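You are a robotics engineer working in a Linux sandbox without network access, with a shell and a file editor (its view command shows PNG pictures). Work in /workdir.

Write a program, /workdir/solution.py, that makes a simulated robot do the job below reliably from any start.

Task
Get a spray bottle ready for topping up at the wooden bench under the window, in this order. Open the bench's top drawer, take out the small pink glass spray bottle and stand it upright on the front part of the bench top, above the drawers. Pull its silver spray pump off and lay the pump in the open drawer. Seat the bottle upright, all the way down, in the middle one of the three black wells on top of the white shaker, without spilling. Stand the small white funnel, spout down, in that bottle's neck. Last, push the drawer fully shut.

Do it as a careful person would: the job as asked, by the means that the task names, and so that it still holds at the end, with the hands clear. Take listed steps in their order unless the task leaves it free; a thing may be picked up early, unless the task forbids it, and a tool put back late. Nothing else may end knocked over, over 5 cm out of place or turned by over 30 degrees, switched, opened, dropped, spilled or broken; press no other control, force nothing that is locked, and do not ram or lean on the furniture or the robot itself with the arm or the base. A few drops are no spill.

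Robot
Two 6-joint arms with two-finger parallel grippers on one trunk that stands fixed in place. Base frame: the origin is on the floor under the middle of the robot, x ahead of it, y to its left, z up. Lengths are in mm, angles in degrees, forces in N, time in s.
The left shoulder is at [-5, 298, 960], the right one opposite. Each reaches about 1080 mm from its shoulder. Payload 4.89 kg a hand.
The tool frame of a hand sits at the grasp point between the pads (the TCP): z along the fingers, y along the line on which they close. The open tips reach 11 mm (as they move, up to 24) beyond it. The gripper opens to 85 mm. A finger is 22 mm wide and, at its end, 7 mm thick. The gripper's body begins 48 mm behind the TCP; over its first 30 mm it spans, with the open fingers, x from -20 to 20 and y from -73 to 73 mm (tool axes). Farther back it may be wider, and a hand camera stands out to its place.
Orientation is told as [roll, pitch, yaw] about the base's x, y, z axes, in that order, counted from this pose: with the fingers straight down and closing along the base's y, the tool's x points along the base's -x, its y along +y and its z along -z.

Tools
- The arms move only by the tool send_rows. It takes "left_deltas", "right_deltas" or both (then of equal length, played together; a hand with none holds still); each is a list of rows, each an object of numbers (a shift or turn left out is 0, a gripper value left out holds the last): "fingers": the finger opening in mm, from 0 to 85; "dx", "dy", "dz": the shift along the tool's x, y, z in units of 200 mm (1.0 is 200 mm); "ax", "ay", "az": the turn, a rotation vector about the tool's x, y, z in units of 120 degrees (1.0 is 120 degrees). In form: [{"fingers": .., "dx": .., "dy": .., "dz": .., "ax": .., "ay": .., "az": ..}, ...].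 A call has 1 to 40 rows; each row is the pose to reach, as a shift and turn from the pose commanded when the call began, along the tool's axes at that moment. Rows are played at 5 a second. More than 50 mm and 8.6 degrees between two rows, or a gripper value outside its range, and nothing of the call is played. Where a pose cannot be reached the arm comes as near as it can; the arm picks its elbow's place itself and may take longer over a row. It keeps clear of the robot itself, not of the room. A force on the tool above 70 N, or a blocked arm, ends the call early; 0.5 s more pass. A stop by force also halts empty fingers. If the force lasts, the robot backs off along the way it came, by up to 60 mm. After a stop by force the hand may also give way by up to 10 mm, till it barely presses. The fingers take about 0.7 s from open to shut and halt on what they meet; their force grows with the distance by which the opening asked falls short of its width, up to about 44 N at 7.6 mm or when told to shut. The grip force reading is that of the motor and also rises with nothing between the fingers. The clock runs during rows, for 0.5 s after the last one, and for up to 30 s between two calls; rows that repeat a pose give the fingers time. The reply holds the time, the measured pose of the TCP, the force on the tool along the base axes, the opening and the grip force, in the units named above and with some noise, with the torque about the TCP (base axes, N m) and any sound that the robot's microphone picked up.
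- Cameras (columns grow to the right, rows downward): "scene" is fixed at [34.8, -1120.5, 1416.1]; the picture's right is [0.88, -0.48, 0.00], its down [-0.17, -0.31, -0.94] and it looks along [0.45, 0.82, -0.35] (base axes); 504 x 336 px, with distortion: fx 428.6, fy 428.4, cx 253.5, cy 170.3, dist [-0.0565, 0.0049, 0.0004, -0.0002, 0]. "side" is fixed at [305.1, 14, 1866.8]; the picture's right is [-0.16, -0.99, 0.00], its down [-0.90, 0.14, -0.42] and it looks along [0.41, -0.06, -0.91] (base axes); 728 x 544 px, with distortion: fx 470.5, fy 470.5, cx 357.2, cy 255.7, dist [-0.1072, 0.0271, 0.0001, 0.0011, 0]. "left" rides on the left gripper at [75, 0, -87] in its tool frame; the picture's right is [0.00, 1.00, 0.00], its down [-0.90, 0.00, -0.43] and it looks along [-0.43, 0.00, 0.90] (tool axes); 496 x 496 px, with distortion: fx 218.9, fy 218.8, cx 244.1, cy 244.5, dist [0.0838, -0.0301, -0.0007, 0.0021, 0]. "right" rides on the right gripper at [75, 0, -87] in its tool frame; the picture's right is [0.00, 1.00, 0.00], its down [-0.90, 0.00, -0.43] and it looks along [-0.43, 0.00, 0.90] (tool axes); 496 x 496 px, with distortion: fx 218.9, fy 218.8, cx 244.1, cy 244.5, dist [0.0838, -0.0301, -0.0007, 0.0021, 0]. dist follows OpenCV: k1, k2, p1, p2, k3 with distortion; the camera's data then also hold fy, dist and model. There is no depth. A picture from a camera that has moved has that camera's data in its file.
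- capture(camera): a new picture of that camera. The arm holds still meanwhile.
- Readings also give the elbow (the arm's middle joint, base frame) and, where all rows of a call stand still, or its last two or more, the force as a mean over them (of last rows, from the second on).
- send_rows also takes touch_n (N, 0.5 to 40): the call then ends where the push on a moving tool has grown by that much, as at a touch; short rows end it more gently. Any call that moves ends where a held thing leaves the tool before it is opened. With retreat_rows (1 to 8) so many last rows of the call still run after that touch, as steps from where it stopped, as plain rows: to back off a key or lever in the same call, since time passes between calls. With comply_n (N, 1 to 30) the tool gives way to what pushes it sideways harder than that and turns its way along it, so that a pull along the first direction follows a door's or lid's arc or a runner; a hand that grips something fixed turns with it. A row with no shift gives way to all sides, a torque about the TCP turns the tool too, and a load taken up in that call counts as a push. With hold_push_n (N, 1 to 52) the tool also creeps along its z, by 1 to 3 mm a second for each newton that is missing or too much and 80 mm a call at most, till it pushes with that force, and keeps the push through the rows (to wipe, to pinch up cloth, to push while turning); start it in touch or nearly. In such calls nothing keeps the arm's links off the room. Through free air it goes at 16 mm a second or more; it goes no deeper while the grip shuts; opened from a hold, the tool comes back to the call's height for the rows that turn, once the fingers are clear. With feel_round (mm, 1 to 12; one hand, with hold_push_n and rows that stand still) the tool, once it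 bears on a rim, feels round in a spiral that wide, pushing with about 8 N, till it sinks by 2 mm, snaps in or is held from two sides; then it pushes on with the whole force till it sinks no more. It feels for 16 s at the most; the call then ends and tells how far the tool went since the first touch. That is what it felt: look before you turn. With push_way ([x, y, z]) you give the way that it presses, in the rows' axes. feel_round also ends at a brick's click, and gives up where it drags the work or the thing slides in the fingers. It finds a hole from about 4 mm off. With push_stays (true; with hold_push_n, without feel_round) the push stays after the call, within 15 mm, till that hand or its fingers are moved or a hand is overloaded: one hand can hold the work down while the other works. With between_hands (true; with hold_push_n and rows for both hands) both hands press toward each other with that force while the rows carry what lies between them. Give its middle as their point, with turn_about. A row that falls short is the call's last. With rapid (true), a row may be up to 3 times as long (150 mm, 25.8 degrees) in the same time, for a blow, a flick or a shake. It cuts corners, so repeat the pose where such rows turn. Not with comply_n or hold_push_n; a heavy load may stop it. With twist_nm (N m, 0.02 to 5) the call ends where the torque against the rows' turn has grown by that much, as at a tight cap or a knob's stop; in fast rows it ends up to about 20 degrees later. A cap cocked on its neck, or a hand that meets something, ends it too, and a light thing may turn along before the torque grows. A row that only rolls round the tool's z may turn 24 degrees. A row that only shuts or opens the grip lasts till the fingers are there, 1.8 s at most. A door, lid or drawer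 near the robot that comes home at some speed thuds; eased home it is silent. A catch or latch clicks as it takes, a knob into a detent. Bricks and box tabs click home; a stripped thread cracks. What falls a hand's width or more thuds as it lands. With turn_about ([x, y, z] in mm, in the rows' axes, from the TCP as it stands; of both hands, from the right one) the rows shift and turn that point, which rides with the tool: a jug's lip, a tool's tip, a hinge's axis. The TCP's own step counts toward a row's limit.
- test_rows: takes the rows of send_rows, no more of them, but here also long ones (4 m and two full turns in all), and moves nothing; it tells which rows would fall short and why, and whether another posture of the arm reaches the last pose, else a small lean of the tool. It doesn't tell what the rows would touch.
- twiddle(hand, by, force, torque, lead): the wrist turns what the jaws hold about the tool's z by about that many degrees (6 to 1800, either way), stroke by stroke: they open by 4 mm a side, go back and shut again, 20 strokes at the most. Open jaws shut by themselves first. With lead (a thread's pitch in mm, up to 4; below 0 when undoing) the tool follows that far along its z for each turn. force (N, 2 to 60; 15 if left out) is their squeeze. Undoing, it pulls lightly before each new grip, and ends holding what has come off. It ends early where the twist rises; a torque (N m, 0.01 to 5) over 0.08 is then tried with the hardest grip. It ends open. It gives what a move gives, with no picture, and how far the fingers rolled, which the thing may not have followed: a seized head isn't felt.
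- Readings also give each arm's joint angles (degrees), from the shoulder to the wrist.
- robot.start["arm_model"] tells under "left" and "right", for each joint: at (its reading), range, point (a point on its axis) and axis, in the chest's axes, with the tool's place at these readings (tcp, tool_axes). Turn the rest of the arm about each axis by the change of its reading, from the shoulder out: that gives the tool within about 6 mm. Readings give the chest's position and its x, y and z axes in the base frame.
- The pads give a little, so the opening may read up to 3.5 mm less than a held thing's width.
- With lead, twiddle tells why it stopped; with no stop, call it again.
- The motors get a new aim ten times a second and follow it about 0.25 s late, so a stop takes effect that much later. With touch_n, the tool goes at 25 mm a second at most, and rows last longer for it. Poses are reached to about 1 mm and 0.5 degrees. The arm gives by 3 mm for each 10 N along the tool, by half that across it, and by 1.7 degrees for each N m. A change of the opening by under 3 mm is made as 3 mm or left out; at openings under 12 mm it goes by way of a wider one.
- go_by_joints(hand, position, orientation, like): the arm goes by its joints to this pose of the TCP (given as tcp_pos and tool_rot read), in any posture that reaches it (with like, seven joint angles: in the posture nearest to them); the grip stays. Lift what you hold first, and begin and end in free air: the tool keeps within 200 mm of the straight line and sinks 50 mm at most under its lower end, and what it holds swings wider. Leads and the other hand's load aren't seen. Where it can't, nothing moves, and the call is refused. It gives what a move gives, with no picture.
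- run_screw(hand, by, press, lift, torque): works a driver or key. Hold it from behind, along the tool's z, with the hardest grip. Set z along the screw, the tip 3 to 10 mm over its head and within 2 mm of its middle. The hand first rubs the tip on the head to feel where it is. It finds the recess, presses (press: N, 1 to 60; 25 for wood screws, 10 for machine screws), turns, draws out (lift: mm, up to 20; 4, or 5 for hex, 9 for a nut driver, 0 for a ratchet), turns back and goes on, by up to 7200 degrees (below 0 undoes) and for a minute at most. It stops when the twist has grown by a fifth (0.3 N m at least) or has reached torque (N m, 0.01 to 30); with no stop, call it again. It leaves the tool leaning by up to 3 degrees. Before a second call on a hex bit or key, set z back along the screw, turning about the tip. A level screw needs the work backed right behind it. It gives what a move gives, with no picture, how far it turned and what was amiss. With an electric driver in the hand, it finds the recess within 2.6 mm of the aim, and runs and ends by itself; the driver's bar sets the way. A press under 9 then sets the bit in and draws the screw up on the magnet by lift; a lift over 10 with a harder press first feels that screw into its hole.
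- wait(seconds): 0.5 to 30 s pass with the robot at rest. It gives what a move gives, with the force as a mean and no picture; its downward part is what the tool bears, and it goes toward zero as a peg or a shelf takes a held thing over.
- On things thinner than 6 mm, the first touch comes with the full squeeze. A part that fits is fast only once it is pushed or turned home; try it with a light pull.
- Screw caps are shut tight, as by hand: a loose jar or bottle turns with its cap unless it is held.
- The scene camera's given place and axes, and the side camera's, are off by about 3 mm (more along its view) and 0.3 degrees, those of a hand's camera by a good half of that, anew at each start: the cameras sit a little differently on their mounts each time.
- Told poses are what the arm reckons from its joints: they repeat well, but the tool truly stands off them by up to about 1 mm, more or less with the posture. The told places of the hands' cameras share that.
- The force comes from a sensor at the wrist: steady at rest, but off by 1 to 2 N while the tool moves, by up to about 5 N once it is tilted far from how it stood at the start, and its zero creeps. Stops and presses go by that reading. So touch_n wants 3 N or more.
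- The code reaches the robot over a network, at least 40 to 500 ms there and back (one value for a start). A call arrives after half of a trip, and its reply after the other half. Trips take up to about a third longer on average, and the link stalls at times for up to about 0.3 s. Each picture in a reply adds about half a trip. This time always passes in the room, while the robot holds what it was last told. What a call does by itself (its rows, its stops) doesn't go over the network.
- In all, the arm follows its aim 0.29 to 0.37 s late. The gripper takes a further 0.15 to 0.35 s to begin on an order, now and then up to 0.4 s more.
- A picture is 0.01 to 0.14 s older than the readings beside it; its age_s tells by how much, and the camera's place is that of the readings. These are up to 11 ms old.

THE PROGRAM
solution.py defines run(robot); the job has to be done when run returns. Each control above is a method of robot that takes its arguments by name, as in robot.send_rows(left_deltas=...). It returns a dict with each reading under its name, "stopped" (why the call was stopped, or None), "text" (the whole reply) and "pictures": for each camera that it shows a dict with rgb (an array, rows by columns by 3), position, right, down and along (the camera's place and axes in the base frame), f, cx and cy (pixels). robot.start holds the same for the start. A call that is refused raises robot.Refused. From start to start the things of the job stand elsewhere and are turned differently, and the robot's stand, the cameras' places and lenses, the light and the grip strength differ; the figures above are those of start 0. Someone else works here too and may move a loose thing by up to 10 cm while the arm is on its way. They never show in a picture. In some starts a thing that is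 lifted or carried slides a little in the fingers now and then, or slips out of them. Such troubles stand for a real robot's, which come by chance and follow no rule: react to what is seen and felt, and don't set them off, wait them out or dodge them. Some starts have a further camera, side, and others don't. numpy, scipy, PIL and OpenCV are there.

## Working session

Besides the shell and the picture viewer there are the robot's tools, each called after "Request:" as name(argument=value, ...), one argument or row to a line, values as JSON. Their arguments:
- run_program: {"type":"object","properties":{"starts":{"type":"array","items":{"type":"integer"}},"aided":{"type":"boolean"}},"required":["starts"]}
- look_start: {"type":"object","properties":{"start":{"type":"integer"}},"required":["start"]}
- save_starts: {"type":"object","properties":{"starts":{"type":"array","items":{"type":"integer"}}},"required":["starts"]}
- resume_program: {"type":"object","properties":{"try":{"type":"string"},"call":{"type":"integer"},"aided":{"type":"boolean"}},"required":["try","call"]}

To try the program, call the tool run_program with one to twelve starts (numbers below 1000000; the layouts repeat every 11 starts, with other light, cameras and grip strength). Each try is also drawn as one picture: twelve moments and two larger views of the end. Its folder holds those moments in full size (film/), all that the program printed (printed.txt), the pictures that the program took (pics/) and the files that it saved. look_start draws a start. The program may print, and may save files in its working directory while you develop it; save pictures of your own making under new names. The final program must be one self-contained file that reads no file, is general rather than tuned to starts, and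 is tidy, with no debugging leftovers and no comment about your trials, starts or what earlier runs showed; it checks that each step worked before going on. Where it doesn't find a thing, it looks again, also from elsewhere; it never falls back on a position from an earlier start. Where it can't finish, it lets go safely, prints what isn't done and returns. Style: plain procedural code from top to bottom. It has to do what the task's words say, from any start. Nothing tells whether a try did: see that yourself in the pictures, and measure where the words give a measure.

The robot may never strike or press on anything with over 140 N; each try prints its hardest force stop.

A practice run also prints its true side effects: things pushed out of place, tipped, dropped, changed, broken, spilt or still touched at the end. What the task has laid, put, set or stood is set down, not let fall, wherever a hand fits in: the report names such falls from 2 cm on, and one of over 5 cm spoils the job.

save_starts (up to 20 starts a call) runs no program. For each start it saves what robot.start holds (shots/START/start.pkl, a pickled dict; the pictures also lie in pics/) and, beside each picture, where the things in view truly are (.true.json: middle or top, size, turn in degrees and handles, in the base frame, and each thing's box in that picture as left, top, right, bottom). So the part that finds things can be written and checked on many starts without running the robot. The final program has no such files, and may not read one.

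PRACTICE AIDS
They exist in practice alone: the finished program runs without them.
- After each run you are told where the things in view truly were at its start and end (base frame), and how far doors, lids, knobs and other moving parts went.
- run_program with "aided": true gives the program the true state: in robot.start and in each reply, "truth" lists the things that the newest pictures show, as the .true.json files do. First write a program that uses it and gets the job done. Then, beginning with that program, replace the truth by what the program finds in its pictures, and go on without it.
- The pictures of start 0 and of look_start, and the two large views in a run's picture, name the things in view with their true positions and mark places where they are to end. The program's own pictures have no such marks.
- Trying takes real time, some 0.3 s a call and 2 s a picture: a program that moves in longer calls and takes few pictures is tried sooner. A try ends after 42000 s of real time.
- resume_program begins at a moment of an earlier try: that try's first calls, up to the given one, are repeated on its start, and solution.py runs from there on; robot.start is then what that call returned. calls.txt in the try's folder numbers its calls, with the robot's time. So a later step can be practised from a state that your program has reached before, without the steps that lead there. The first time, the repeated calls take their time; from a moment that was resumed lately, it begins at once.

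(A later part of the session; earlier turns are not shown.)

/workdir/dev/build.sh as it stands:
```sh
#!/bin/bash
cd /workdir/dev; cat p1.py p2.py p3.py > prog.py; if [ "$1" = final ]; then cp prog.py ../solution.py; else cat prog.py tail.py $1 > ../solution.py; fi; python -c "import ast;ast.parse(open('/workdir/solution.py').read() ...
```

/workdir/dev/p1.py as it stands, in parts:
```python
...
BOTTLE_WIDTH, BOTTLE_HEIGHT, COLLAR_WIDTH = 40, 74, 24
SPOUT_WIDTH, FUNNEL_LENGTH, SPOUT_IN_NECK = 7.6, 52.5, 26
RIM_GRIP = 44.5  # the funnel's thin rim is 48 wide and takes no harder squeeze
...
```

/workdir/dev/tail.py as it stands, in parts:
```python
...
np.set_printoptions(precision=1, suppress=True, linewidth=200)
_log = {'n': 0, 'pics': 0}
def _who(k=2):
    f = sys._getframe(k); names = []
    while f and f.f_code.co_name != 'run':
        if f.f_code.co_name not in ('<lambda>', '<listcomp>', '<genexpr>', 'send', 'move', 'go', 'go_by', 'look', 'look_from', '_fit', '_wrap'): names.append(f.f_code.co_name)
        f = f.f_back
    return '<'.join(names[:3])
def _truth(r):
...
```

View /workdir/dev/m.png

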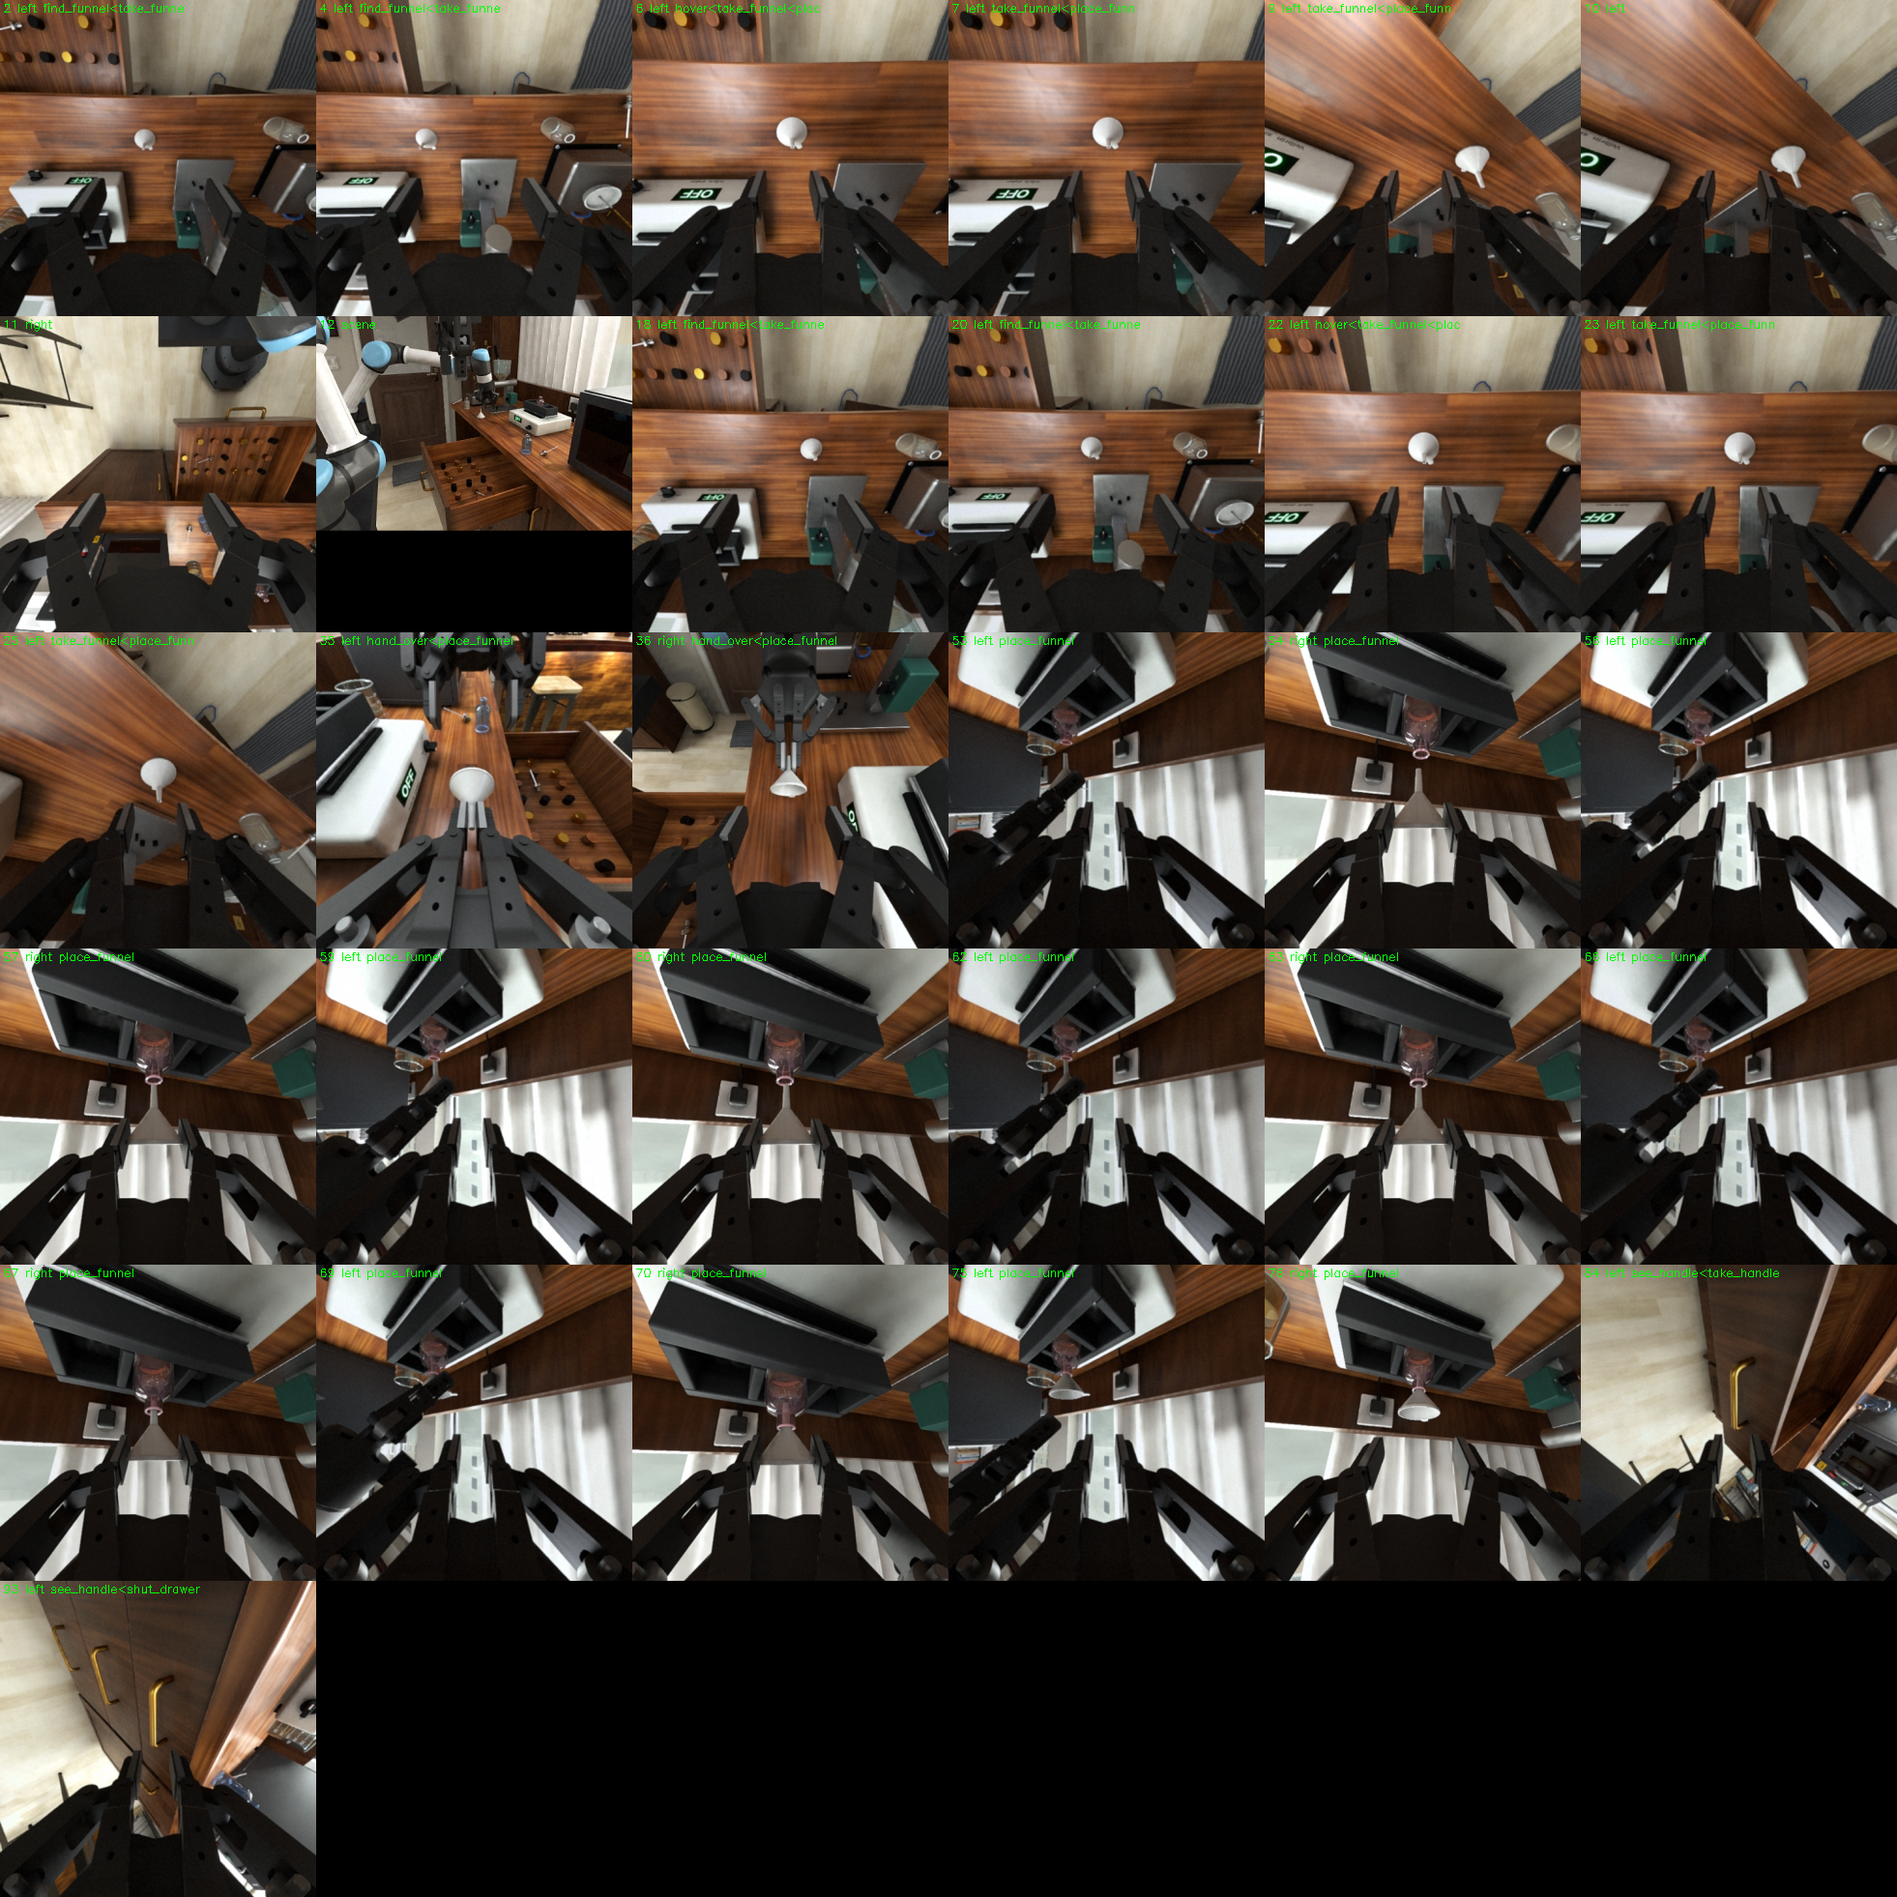

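```bash
cd /workdir/dev; python - <<'E'
s=open('tail.py').read()
s=s.replace("_log = {'n': 0, 'pics': 0}","""_log = {'n': 0, 'pics': 0}
import builtins
def print(*a):
    t = ' '.join(str(x) for x in a)
    with open('log.txt', 'a') as f: f.write(t + '\\n')
    if not (t[:1].isdigit() or t.startswith('    =')) or 'crack' in t or 'thud' in t: builtins.print(_log['n'], t[:60] + ' ' + t[60:][-110:])""")
open('tail.py','w').write(s)
s=open('p1.py').read()
s=s.replace("7.6, 52.5, 26","7.6, 52.5, 22")
open('p1.py','w').write(s)
E
./build.sh
```

```text
(no output)
```

Request:
run_program(
  starts=[2,3,4,5,7,9],
  aided=true,
)

```text
start 2: the program ran to its end; ended at 216 s after 104 calls; force stops 3, the hardest at 102 N; side effects: none; picture: runs/015_start2/film.png
truly, at the start (base frame, mm): top closure drawer middle [843.0, -200.0, 756.0], slid to 0.0 (shut 0.0, open 354.0); bottling bench front top [710.0, -70.0, 900.0], turned -90.0 degrees; shaker middle well top [920.0, -110.0, 984.0], turned -90.0 degrees; funnel middle [711.0, 92.0, 926.0], turned 52.0 degrees; spray flacon middle [690.0, -320.0, 937.0], turned -180.0 degrees
truly, at the end (base frame, mm): top closure drawer middle [523.0, -200.0, 756.0], slid to 319.9 (shut 0.0, open 354.0); spray flacon middle [680.0, -140.0, 937.0], turned -179.0 degrees; bottling bench front top [710.0, -70.0, 900.0], turned -90.0 degrees; top closure drawer inside top [506.0, -200.0, 717.0], turned -90.0 degrees; shaker middle well top [920.0, -110.0, 984.0], turned -90.0 degrees; funnel middle [711.0, 92.0, 926.0], turned 52.0 degrees; spray flacon middle [690.0, 350.0, 937.0], turned -180.0 degrees; laser engraver door middle [769.0, -591.0, 1039.0], turned to 0.0 degrees (shut 0.0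, open 110.0); spray pump middle [669.0, 487.0, 919.0], turned -90.0 degrees
truly, parts that move: top closure drawer slides from 0 (shut) to 354 (open) mm: 0 at the start, 0 to 319.9 on the way, 319.9 at the end; laser engraver door turns from 0 (shut) to 110 (open) degrees: 0 at the start, 0 to 0 on the way, 0 at the end; shaker speed dial turns from 0 (shut) to 180 (open) degrees: 0 at the start, 0 to 0 on the way, 0 at the end; shaker tray slides from 0 (shut) to 12 (open) mm: 0 at the start, 0 to 0 on the way, 0 at the end; middle closure drawer slides from 0 (shut) to 354 (open) mm: 0 at the start, 0 to 0 on the way, 0 at the end; piston filler dose dial turns from 0 (shut) to 180 (open) degrees: 90 at the start, 90 to 90 on the way, 90 at the end; piston filler lever turns from 0 (shut) to 65 (open) degrees: -0 at the start, -0 to -0 on the way, -0 at the end
65 TROUBLE lay_pump the left hand was stopped: stopped in row 9 l passed its limit at 102 N (the readings are from after the stop); the commanded pose is now the measured one
69 69 grip<clear_hands l t147.3 [-52.7 -46.1 843.8] F[-3.4 -0.1  -0.2] w38.0/0.0 >> ['heard: thud', 'stops so far: 1, the hardest at 102 N']
81 TROUBLE lay_pump the left hand was stopped: stopped in row 8 ol passed its limit at 94 N (the readings are from after the stop); the commanded pose is now the measured one
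97 TROUBLE lay_pump the left hand was stopped: stopped in row 8 ol passed its limit at 96 N (the readings are from after the stop); the commanded pose is now the measured one

start 3: the program ran to its end; ended at 461 s after 187 calls; force stops 0; side effects: none; picture: runs/015_start3/film.png
truly, at the start (base frame, mm): top closure drawer middle [843.0, -200.0, 756.0], slid to 0.0 (shut 0.0, open 354.0); bottling bench front top [710.0, -70.0, 900.0], turned -90.0 degrees; shaker middle well top [920.0, -110.0, 984.0], turned -90.0 degrees; funnel middle [672.0, 139.0, 926.0], turned 144.0 degrees; spray flacon middle [690.0, -320.0, 937.0], turned -180.0 degrees; spray pump middle [759.0, -372.0, 919.0], turned -90.0 degrees; spray flacon middle [690.0, 350.0, 937.0], turned -180.0 degrees; laser engraver door middle [769.0, -591.0, 1039.0], turned to 0.0 degrees (shut 0.0, open 110.0)
truly, at the end (base frame, mm): top closure drawer middle [843.0, -200.0, 756.0], slid to 0.0 (shut 0.0, open 354.0); spray flacon middle [919.0, -108.0, 1021.0], turned -179.0 degrees; bottling bench front top [710.0, -70.0, 900.0], turned -90.0 degrees; shaker middle well top [920.0, -110.0, 984.0], turned -90.0 degrees; funnel middle [915.0, -109.0, 1061.0], turned -159.0 degrees; spray flacon middle [690.0, 350.0, 937.0], turned -180.0 degrees; laser engraver door middle [769.0, -591.0, 1039.0], turned to 0.0 degrees (shut 0.0, open 110.0); spray pump middle [669.0, 487.0, 919.0], turned -90.0 degrees
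truly, parts that move: top closure drawer slides from 0 (shut) to 354 (open) mm: 0 at the start, 0 to 319.3 on the way, 0 at the end; laser engraver door turns from 0 (shut) to 110 (open) degrees: 0 at the start, 0 to 0 on the way, 0 at the end; shaker speed dial turns from 0 (shut) to 180 (open) degrees: 0 at the start, 0 to 0 on the way, 0 at the end; shaker tray slides from 0 (shut) to 12 (open) mm: 0 at the start, -0.1 to 0 on the way, -0.1 at the end; middle closure drawer slides from 0 (shut) to 354 (open) mm: 0 at the start, 0 to 0 on the way, 0 at the end; piston filler dose dial turns from 0 (shut) to 180 (open) degrees: 90 at the start, 90 to 90 on the way, 90 at the end; piston filler lever turns from 0 (shut) to 65 (open) degrees: -0 at the start, -0 to -0 on the way, -0 at the end; air rinser valve plate slides from 0 (shut) to 5 (open) mm: -0 at the start, -0 to -0 on the way, -0 at the end
2 TROUBLE open_drawer the right hand cannot reach [ 400. -560.  1250.]

start 4: the program ran to its end; ended at 150 s after 70 calls; force stops 0; side effects: none; picture: runs/015_start4/film.png
truly, at the start (base frame, mm): top closure drawer middle [893.0, -250.0, 756.0], slid to 0.0 (shut 0.0, open 354.0); bottling bench front top [760.0, -120.0, 900.0], turned -90.0 degrees; shaker middle well top [970.0, -160.0, 984.0], turned -90.0 degrees; funnel middle [739.0, 140.0, 926.0], turned -98.0 degrees; spray flacon middle [740.0, -370.0, 937.0], turned -180.0 degrees; spray pump middle [809.0, -422.0, 919.0], turned -90.0 degrees; spray flacon middle [740.0, 300.0, 937.0], turned -180.0 degrees
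truly, at the end (base frame, mm): top closure drawer middle [571.0, -250.0, 756.0], slid to 322.4 (shut 0.0, open 354.0); spray flacon middle [659.0, -268.0, 754.0], turned 180.0 degrees; bottling bench front top [760.0, -120.0, 900.0], turned -90.0 degrees; top closure drawer inside top [554.0, -250.0, 717.0], turned -90.0 degrees; shaker middle well top [970.0, -160.0, 984.0], turned -90.0 degrees; funnel middle [739.0, 140.0, 926.0], turned -98.0 degrees; spray flacon middle [740.0, 300.0, 937.0], turned -180.0 degrees; spray pump middle [719.0, 437.0, 919.0], turned -90.0 degrees
truly, parts that move: top closure drawer slides from 0 (shut) to 354 (open) mm: 0 at the start, 0 to 322.4 on the way, 322.4 at the end; shaker speed dial turns from 0 (shut) to 180 (open) degrees: 0 at the start, 0 to 0 on the way, 0 at the end; shaker tray slides from 0 (shut) to 12 (open) mm: 0 at the start, 0 to 0 on the way, 0 at the end; middle closure drawer slides from 0 (shut) to 354 (open) mm: 0 at the start, 0 to 0 on the way, 0 at the end
29 TROUBLE stand_bottle the right hand was stopped: stopped in  l changed by as much as was asked; the commanded pose now lies on the row's line, as far along as the tool got
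46 TROUBLE stand_bottle the right hand was stopped: stopped in  l changed by as much as was asked; the commanded pose now lies on the row's line, as far along as the tool got
63 TROUBLE stand_bottle the right hand was stopped: stopped in  l changed by as much as was asked; the commanded pose now lies on the row's line, as far along as the tool got

start 5: the program crashed; ended at 22 s after 12 calls; force stops 0; side effects: none; picture: runs/015_start5/film.png
truly, at the start (base frame, mm): top closure drawer middle [843.0, -150.0, 756.0], slid to 0.0 (shut 0.0, open 354.0); bottling bench front top [710.0, -20.0, 900.0], turned -90.0 degrees; shaker middle well top [920.0, -60.0, 984.0], turned -90.0 degrees; funnel middle [721.0, 247.0, 926.0], turned 7.0 degrees
truly, at the end (base frame, mm): top closure drawer middle [843.0, -150.0, 756.0], slid to 0.0 (shut 0.0, open 354.0); bottling bench front top [710.0, -20.0, 900.0], turned -90.0 degrees; shaker middle well top [920.0, -60.0, 984.0], turned -90.0 degrees; funnel middle [721.0, 247.0, 926.0], turned 7.0 degrees; spray flacon middle [690.0, 400.0, 937.0], turned -180.0 degrees
truly, parts that move: top closure drawer slides from 0 (shut) to 354 (open) mm: 0 at the start, 0 to 0 on the way, 0 at the end
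2 TROUBLE open_drawer the right hand cannot reach [ 400. -560.  1250.]
Traceback (most recent call last):
  File "solution.py", line 927, in run
    step(robot)
    ~~~~^^^^^^^
  File "solution.py", line 592, in open_drawer
    find_bench(robot)
    ~~~~~~~~~~^^^^^^^
  File "solution.py", line 532, in find_bench
    park(robot, "right")
    ~~~~^^^^^^^^^^^^^^^^
  File "solution.py", line 180, in park
    go(robot, hand, in_bench_frame(PARKING[hand]), aim(0, 90), fingers=85)
    ~~^^^^^^^^^^^^^^^^^^^^^^^^^^^^^^^^^^^^^^^^^^^^^^^^^^^^^^^^^^^^^^^^^^^^
  File "solution.py", line 146, in go
    check(length(pose(hand)[0] - place) < 12, f"the {hand} hand cannot reach {np.round(place)}")
    ~~~~~^^^^^^^^^^^^^^^^^^^^^^^^^^^^^^^^^^^^^^^^^^^^^^^^^^^^^^^^^^^^^^^^^^^^^^^^^^^^^^^^^^^^^^^
  File "solution.py", line 51, in check
    raise Trouble(complaint)
<run_path>.Trouble: the right hand cannot reach [ 400. -560. 1250.]

During handling of the above exception, another exception occurred:

Traceback (most recent call last):
  File "solution.py", line 991, in run
    def run(robot): _run(_Proxy(robot))
                    ~~~~^^^^^^^^^^^^^^^
  File "solution.py", line 934, in run
    clear_hands(robot)
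    ~~~~~~~~~~~^^^^^^^
  File "solution.py", line 915, in clear_hands
    park(robot, hand)
    ~~~~^^^^^^^^^^^^^
  File "solution.py", line 180, in park
    go(robot, hand, in_bench_frame(PARKING[hand]), aim(0, 90), fingers=85)
    ~~^^^^^^^^^^^^^^^^^^^^^^^^^^^^^^^^^^^^^^^^^^^^^^^^^^^^^^^^^^^^^^^^^^^^
  File "solution.py", line 146, in go
    check(length(pose(hand)[0] - place) < 12, f"the {hand} hand cannot reach {np.round(place)}")
    ~~~~~^^^^^^^^^^^^^^^^^^^^^^^^^^^^^^^^^^^^^^^^^^^^^^^^^^^^^^^^^^^^^^^^^^^^^^^^^^^^^^^^^^^^^^^
  File "solution.py", line 51, in check
    raise Trouble(complaint)
<run_path>.Trouble: the right hand cannot reach [ 400. -560. 1250.]

start 7: the program ran to its end; ended at 222 s after 104 calls; force stops 3, the hardest at 99 N; side effects: none; picture: runs/015_start7/film.png
truly, at the start (base frame, mm): top closure drawer middle [793.0, -250.0, 756.0], slid to 0.0 (shut 0.0, open 354.0); bottling bench front top [660.0, -120.0, 900.0], turned -90.0 degrees; shaker middle well top [870.0, -160.0, 984.0], turned -90.0 degrees; funnel middle [622.0, 142.0, 926.0], turned 54.0 degrees; spray flacon middle [640.0, -370.0, 937.0], turned -180.0 degrees
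truly, at the end (base frame, mm): top closure drawer middle [478.0, -250.0, 756.0], slid to 315.7 (shut 0.0, open 354.0); spray flacon middle [631.0, -190.0, 937.0], turned 180.0 degrees; bottling bench front top [660.0, -120.0, 900.0], turned -90.0 degrees; top closure drawer inside top [461.0, -250.0, 717.0], turned -90.0 degrees; shaker middle well top [870.0, -160.0, 984.0], turned -90.0 degrees; funnel middle [622.0, 142.0, 926.0], turned 54.0 degrees; spray flacon middle [640.0, 300.0, 937.0], turned -180.0 degrees; spray pump middle [619.0, 437.0, 919.0], turned -90.0 degrees; laser engraver door middle [719.0, -641.0, 1039.0], turned to 0.0 degrees (shut 0.0, open 110.0); air rinser valve plate middle [770.0, 400.0, 982.0], slid to -0.0 (shut 0.0, open 5.0); spray flacon middle [640.0, -370.0, 937.0], turned -180.0 degrees; piston filler lever middle [844.0, 236.0, 1209.0], turned to -0.0 degrees (shut 0.0, open 65.0)
truly, parts that move: top closure drawer slides from 0 (shut) to 354 (open) mm: 0 at the start, 0 to 315.7 on the way, 315.7 at the end; laser engraver door turns from 0 (shut) to 110 (open) degrees: 0 at the start, 0 to 0 on the way, 0 at the end; laser engraver start button slides from 0 (shut) to 3 (open) mm: -0 at the start, -0 to -0 on the way, -0 at the end; shaker speed dial turns from 0 (shut) to 180 (open) degrees: 0 at the start, 0 to 0 on the way, 0 at the end; shaker tray slides from 0 (shut) to 12 (open) mm: 0 at the start, 0 to 0 on the way, 0 at the end; middle closure drawer slides from 0 (shut) to 354 (open) mm: 0 at the start, 0 to 0 on the way, 0 at the end; air rinser valve plate slides from 0 (shut) to 5 (open) mm: -0 at the start, -0 to -0 on the way, -0 at the end; piston filler lever turns from 0 (shut) to 65 (open) degrees: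 -0 at the start, -0 to -0 on the way, -0 at the end
65 TROUBLE lay_pump the left hand was stopped: stopped in row 9 ol passed its limit at 88 N (the readings are from after the stop); the commanded pose is now the measured one
69 69 grip<clear_hands l t150.7 [-55.  -40.7 853.9] F[-5.8  0.5   0. ] w38.1/0.0 >> ['heard: thud', 'stops so far: 1, the hardest at 88 N']
81 TROUBLE lay_pump the left hand was stopped: stopped in row 8 ol passed its limit at 94 N (the readings are from after the stop); the commanded pose is now the measured one
97 TROUBLE lay_pump the left hand was stopped: stopped in row 8 ol passed its limit at 99 N (the readings are from after the stop); the commanded pose is now the measured one

start 9: the program ran to its end; ended at 358 s after 174 calls; force stops 0; side effects: small funnel broken; picture: runs/015_start9/film.png
truly, at the start (base frame, mm): top closure drawer middle [893.0, -250.0, 756.0], slid to 0.0 (shut 0.0, open 354.0); bottling bench front top [760.0, -120.0, 900.0], turned -90.0 degrees; shaker middle well top [970.0, -160.0, 984.0], turned -90.0 degrees; funnel middle [725.0, 148.0, 926.0], turned 41.0 degrees; laser engraver door middle [819.0, -641.0, 1039.0], turned to 0.0 degrees (shut 0.0, open 110.0); spray flacon middle [740.0, -370.0, 937.0], turned 180.0 degrees; spray pump middle [809.0, -423.0, 919.0], turned -90.0 degrees; laser engraver start button middle [805.0, -815.0, 1050.0], slid to -0.0 (shut 0.0, open 3.0); laser engraver power switch middle [806.0, -815.0, 995.0], turned to -10.0 degrees (shut -10.0, open 10.0)
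truly, at the end (base frame, mm): top closure drawer middle [576.0, -250.0, 756.0], slid to 316.8 (shut 0.0, open 354.0); spray flacon middle [968.0, -161.0, 1021.0], turned 179.0 degrees; bottling bench front top [760.0, -120.0, 900.0], turned -90.0 degrees; top closure drawer inside top [560.0, -250.0, 717.0], turned -90.0 degrees; shaker middle well top [970.0, -160.0, 984.0], turned -90.0 degrees; funnel middle [683.0, -153.0, 726.0], turned 28.0 degrees; spray flacon middle [740.0, 300.0, 937.0], turned 180.0 degrees; spray pump middle [719.0, 437.0, 919.0], turned -90.0 degrees
truly, parts that move: top closure drawer slides from 0 (shut) to 354 (open) mm: 0 at the start, 0 to 316.8 on the way, 316.8 at the end; laser engraver door turns from 0 (shut) to 110 (open) degrees: 0 at the start, 0 to 0 on the way, 0 at the end; laser engraver start button slides from 0 (shut) to 3 (open) mm: -0 at the start, -0 to -0 on the way, -0 at the end; laser engraver power switch turns from -10 (shut) to 10 (open) degrees: -10 at the start, -10 to -10 on the way, -10 at the end; shaker speed dial turns from 0 (shut) to 180 (open) degrees: 0 at the start, 0 to 0 on the way, 0 at the end; shaker tray slides from 0 (shut) to 12 (open) mm: 0 at the start, 0 to 0 on the way, -0 at the end; middle closure drawer slides from 0 (shut) to 354 (open) mm: 0 at the start, 0 to 0 on the way, 0 at the end; piston filler dose dial turns from 0 (shut) to 180 (open) degrees: 90 at the start, 90 to 90 on the way, 90 at the end
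127 127 grip<hand_over<place_funnel r t282.6 [ 85.5 161.8 988.9] k', 'stopped in row 3 (right hand): the held thing left the tool; the commanded pose is now the measured one']
127 TROUBLE place_funnel the fingers missed the funnel's rim 
131 131 grip<clear_hands l t285.6 [ 85.2 213.1 995.4] F[3.1 3.4  2.7] w25.9/0.2 other F[-1.4 -2.5 -0.5] w44.3/0.1 >> ['heard: thud']
150 TROUBLE place_funnel the funnel is not seen 
168 TROUBLE place_funnel the funnel is not seen
```

```bash
cd /workdir/dev && ls -la && cat p1.py
```

```text
total 6560
drwxr-xr-x 2 agent agent    4096 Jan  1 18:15 .
drwxr-xr-x 7 agent agent    4096 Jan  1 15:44 ..
-rw-r--r-- 1 agent agent    6298 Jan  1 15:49 aided1.py
-rwxr-xr-x 1 agent agent     235 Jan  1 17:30 build.sh
-rw-r--r-- 1 agent agent    2801 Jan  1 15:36 g.py
-rw-r--r-- 1 agent agent     673 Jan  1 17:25 head.py
-rw-r--r-- 1 agent agent    2441 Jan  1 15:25 kin.py
-rw-r--r-- 1 agent agent    2730 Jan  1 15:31 lib0.py
-rw-r--r-- 1 agent agent    2768 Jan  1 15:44 lib1.py
-rw-r--r-- 1 agent agent     606 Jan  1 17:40 lv.py
-rw-r--r-- 1 agent agent 5193601 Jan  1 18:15 m.png
-rw-r--r-- 1 agent agent 1324864 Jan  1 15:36 m2.png
-rw-r--r-- 1 agent agent     798 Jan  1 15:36 mont.py
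-rw-r--r-- 1 agent agent    7764 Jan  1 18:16 p1.py
-rw-r--r-- 1 agent agent   14210 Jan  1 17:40 p2.py
-rw-r--r-- 1 agent agent   21467 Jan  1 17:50 p3.py
-rw-r--r-- 1 agent agent     201 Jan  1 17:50 pre.py
-rw-r--r-- 1 agent agent     322 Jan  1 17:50 preset.py
-rw-r--r-- 1 agent agent   43441 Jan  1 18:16 prog.py
-rw-r--r-- 1 agent agent     990 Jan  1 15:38 reach.py
-rw-r--r-- 1 agent agent     631 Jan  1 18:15 show.py
-rw-r--r-- 1 agent agent    2140 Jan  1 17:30 t.py
-rw-r--r-- 1 agent agent     276 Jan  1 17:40 t2.py
-rw-r--r-- 1 agent agent    1712 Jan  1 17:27 t3.py
-rw-r--r-- 1 agent agent    3340 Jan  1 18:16 tail.py
-rw-r--r-- 1 agent agent   11929 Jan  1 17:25 vis.py
-rw-r--r-- 1 agent agent    5101 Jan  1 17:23 vis0.py
"""Gets the small pink spray bottle ready for topping up.

Things are found by matching their shapes in the pictures of the two hand cameras. Once the top
drawer's handle is found, all places are in the bench frame: its origin lies on the floor under the
bench's front edge, in line with the middle of the handle; x runs into the bench, y to the left and
z up. Lengths are in mm, angles in degrees, forces in N.
"""
import cv2
import numpy as np
from scipy.ndimage import maximum_filter
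from scipy.spatial import KDTree
from scipy.spatial.transform import Rotation

UP = np.array([0.0, 0.0, 1.0])
PARKING = {"left": (400, 280, 1200), "right": (400, -560, 1250)}  # base frame

# Sizes of the furniture.
BENCH_TOP, BENCH_UNDERSIDE = 900, 873
HANDLE_HEIGHT, HANDLE_OVERHANG = 798, 21
DRAWER_FLOOR, DRAWER_RIM, DRAWER_HALF_WIDTH, HANDLE_TO_INSIDE, DRAWER_PULL = 717, 866, 195, 56, 322
RACK_TOP, WELL_FLOOR = 1020, 984
RACK_RIMS = [(36, -89, 89), (25, -25, 25), (25, -80, -35), (25, 35, 80)]  # half depth, from y, to y

# Sizes of the things.
BOTTLE_WIDTH, BOTTLE_HEIGHT, COLLAR_WIDTH = 40, 74, 24
SPOUT_WIDTH, FUNNEL_LENGTH, SPOUT_IN_NECK = 7.6, 52.5, 22
RIM_GRIP = 44.5  # the funnel's thin rim is 48 wide and takes no harder squeeze

# Round things are lists of their edges, with a weight for each:
# ("wall", weight, radius, height, radius, height) is the outline of a cone or cylinder;
# ("ring" | "near" | "far", weight, radius, height, slope of its wall) is a circle or a half of it.
HANDLE_BAR, HANDLE_LEG = [("wall", 1, 4.8, -50, 4.8, 50)], [("wall", 1, 4.8, 12, 4.8, 34)]
CAP = [("ring", 1, 12.5, 28, 0), ("wall", 0.7, 12.5, 0, 12.5, 28), ("near", 0.5, 12.5, 0, 0)]
BODY = [("wall", 0.6, 20, 2, 20, 50), ("near", 0.4, 20, 1, 0), ("far", 0.6, 20, 50, 0),
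        ("wall", 0.6, 19, 54, 11, 62)]
MOUTH = [("ring", 4, 6.6, 74, 0), ("wall", 2, 7.5, 64, 7.5, 74)]
PUMP = [("ring", 2, 12, 77.5, 0), ("near", 1, 12, 69, 0), ("wall", 2, 12, 69, 12, 77.5),
        ("ring", 1, 5.75, 93.5, 0), ("wall", 2, 5.75, 82, 5.75, 93.5)]
TUBE = [("wall", 1, 1.5, 12, 1.5, 66)]
FUNNEL = [("near", 1, 24, 0.5, -0.72), ("wall", 1, 24, 1, 3.8, 29), ("wall", 2, 3.8, 29, 2.8, 52.5)]

state = {}  # the newest readings, the bench frame and what has been found


class Trouble(Exception):
    """A step did not go as it should."""


def check(condition, complaint):
    if not condition:
        raise Trouble(complaint)


# ---------------------------------------------------------------- geometry

def unit(vector):
    vector = np.asarray(vector, float)
    return vector / np.linalg.norm(vector, axis=-1, keepdims=True)


def length(vector):
    return np.linalg.norm(vector, axis=-1)


def way(heading, pitch=0):
    """The direction with this heading that points down by pitch."""
    heading, pitch = np.radians(heading), np.radians(pitch)
    return np.stack(np.broadcast_arrays(np.cos(heading) * np.cos(pitch), np.sin(heading) * np.cos(pitch),
                                        -np.sin(pitch)), -1)


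def tool_axes(along, camera_side):
    """Tool axes (as columns) with the fingers along one direction and the camera toward another."""
    z = unit(along)
    x = unit(camera_side - z * (z * camera_side).sum(-1, keepdims=True))
    return np.stack([x, np.cross(z, x), z], -1)


def aim(heading, pitch, camera_on_top=False):
    """Tool axes for fingers that point along way(heading, pitch) and close on a level line."""
    return tool_axes(way(heading, pitch), way(heading, pitch + (-90 if camera_on_top else 90)))


def around(middle, reach, step):
    """Values at even steps to both sides of a middle one."""
    return middle + step * np.arange(-(reach // step), reach // step + 1)


def in_bench_frame(point):
    return (np.asarray(point, float) - state["origin"]) @ state["turn"]


# ---------------------------------------------------------------- moving

def pose(hand):
    """Place and axes of a hand's tool."""
    turn = Rotation.from_euler("xyz", state["readings"][hand + "_tool_rot"], degrees=True).as_matrix()
    return in_bench_frame(state["readings"][hand + "_tcp_pos"]), state["turn"].T @ turn @ np.diag([-1, 1, -1])


def force(hand):
    return np.array(state["readings"][hand + "_wrist_force"]) @ state["turn"]


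def opening(hand):
    return state["readings"][hand + "_gripper_width"]


def holds(hand, width):
    """Whether the fingers have halted on something of about this width."""
    return width - 4.5 < opening(hand) < width + 3


def send(robot, hand, rows, **options):
    """Play rows on one hand; gives why they were stopped, if they were."""
    try:
        reply = robot.send_rows(**{hand + "_deltas": rows}, **options)
    except robot.Refused as refusal:
        raise Trouble(f"a move was refused: {refusal}")
    state["readings"].update(reply)
    return reply["stopped"]


def move(robot, hand, place, axes=None, fingers=None, step=35, **options):
    """Move in a straight line with a soft start and end; gives why it was stopped, if it was."""
    for _ in range(4):
        start, start_axes = pose(hand)
        shift = (np.asarray(place, float) - start) @ start_axes
        turn = Rotation.from_matrix(np.eye(3) if axes is None else start_axes.T @ axes).as_rotvec(degrees=True)
        count = int(np.ceil(max(1, length(shift) / step, length(turn) / 7)))
        pace = np.ones(count) if count < 3 else np.r_[0.4, np.ones(count - 1), 0.5, 0.15]
        rows = [dict(zip(("dx", "dy", "dz", "ax", "ay", "az"), (np.r_[shift / 200, turn / 120] * share).tolist()))
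                for share in np.r_[np.cumsum(pace) / pace.sum(), 1]]
        if fingers is not None:
            rows = [dict(row, fingers=float(fingers)) for row in rows]
        stopped = send(robot, hand, rows[:40], **options)
        if stopped or len(rows) <= 40:
            break
    return stopped


def go(robot, hand, place, axes=None, fingers=None, step=35, **options):
    """A move that has to arrive."""
    stopped = move(robot, hand, place, axes, fingers, step, **options)
    check(not stopped, f"the {hand} hand was stopped: {stopped}")
    check(length(pose(hand)[0] - place) < 12, f"the {hand} hand cannot reach {np.round(place)}")


def go_by(robot, hand, shift, **options):
    go(robot, hand, pose(hand)[0] + shift, **options)


def grip(robot, hand, width):
    send(robot, hand, [{"fingers": float(width)}] * 3)


def back_off(robot, hand, distance):
    place, axes = pose(hand)
    go(robot, hand, place - distance * axes[:, 2], step=15)


def lower(robot, hand, expected, limit=8):
    """Go down until the hand or its load rests on something; gives the height of the tool."""
    place = pose(hand)[0]
    for _ in range(5):
        height = pose(hand)[0][2]
        stopped = move(robot, hand, np.r_[place[:2], expected - limit], step=3, touch_n=4)
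        check(opening(hand) > 2, f"the {hand} hand lost its load")
        now = pose(hand)[0][2]
        if not stopped or now < expected + 3 or height - now < 2:
            break
    return now


def park(robot, hand):
    """Take an empty hand up and away from the bench."""
    (x, y, z), axes = pose(hand)
    if z < 1080 or x > 100:
        move(robot, hand, (min(x, 80), y, max(z, 1080)))
    go(robot, hand, in_bench_frame(PARKING[hand]), aim(0, 90), fingers=85)


def look(robot, hand):
    """A new view from a hand's camera."""
    picture = robot.capture(camera=hand)["pictures"][hand]
    axes = np.array([picture["right"], picture["down"], picture["along"]]) @ state["turn"]
    hands = [(*pose(side), opening(side)) for side in ("left", "right")]
    return make_view(picture, in_bench_frame(picture["position"]), axes, hands)


def look_from(robot, hand, place, axes, fingers=None):
    move(robot, hand, place, axes, fingers)
    return look(robot, hand)
```

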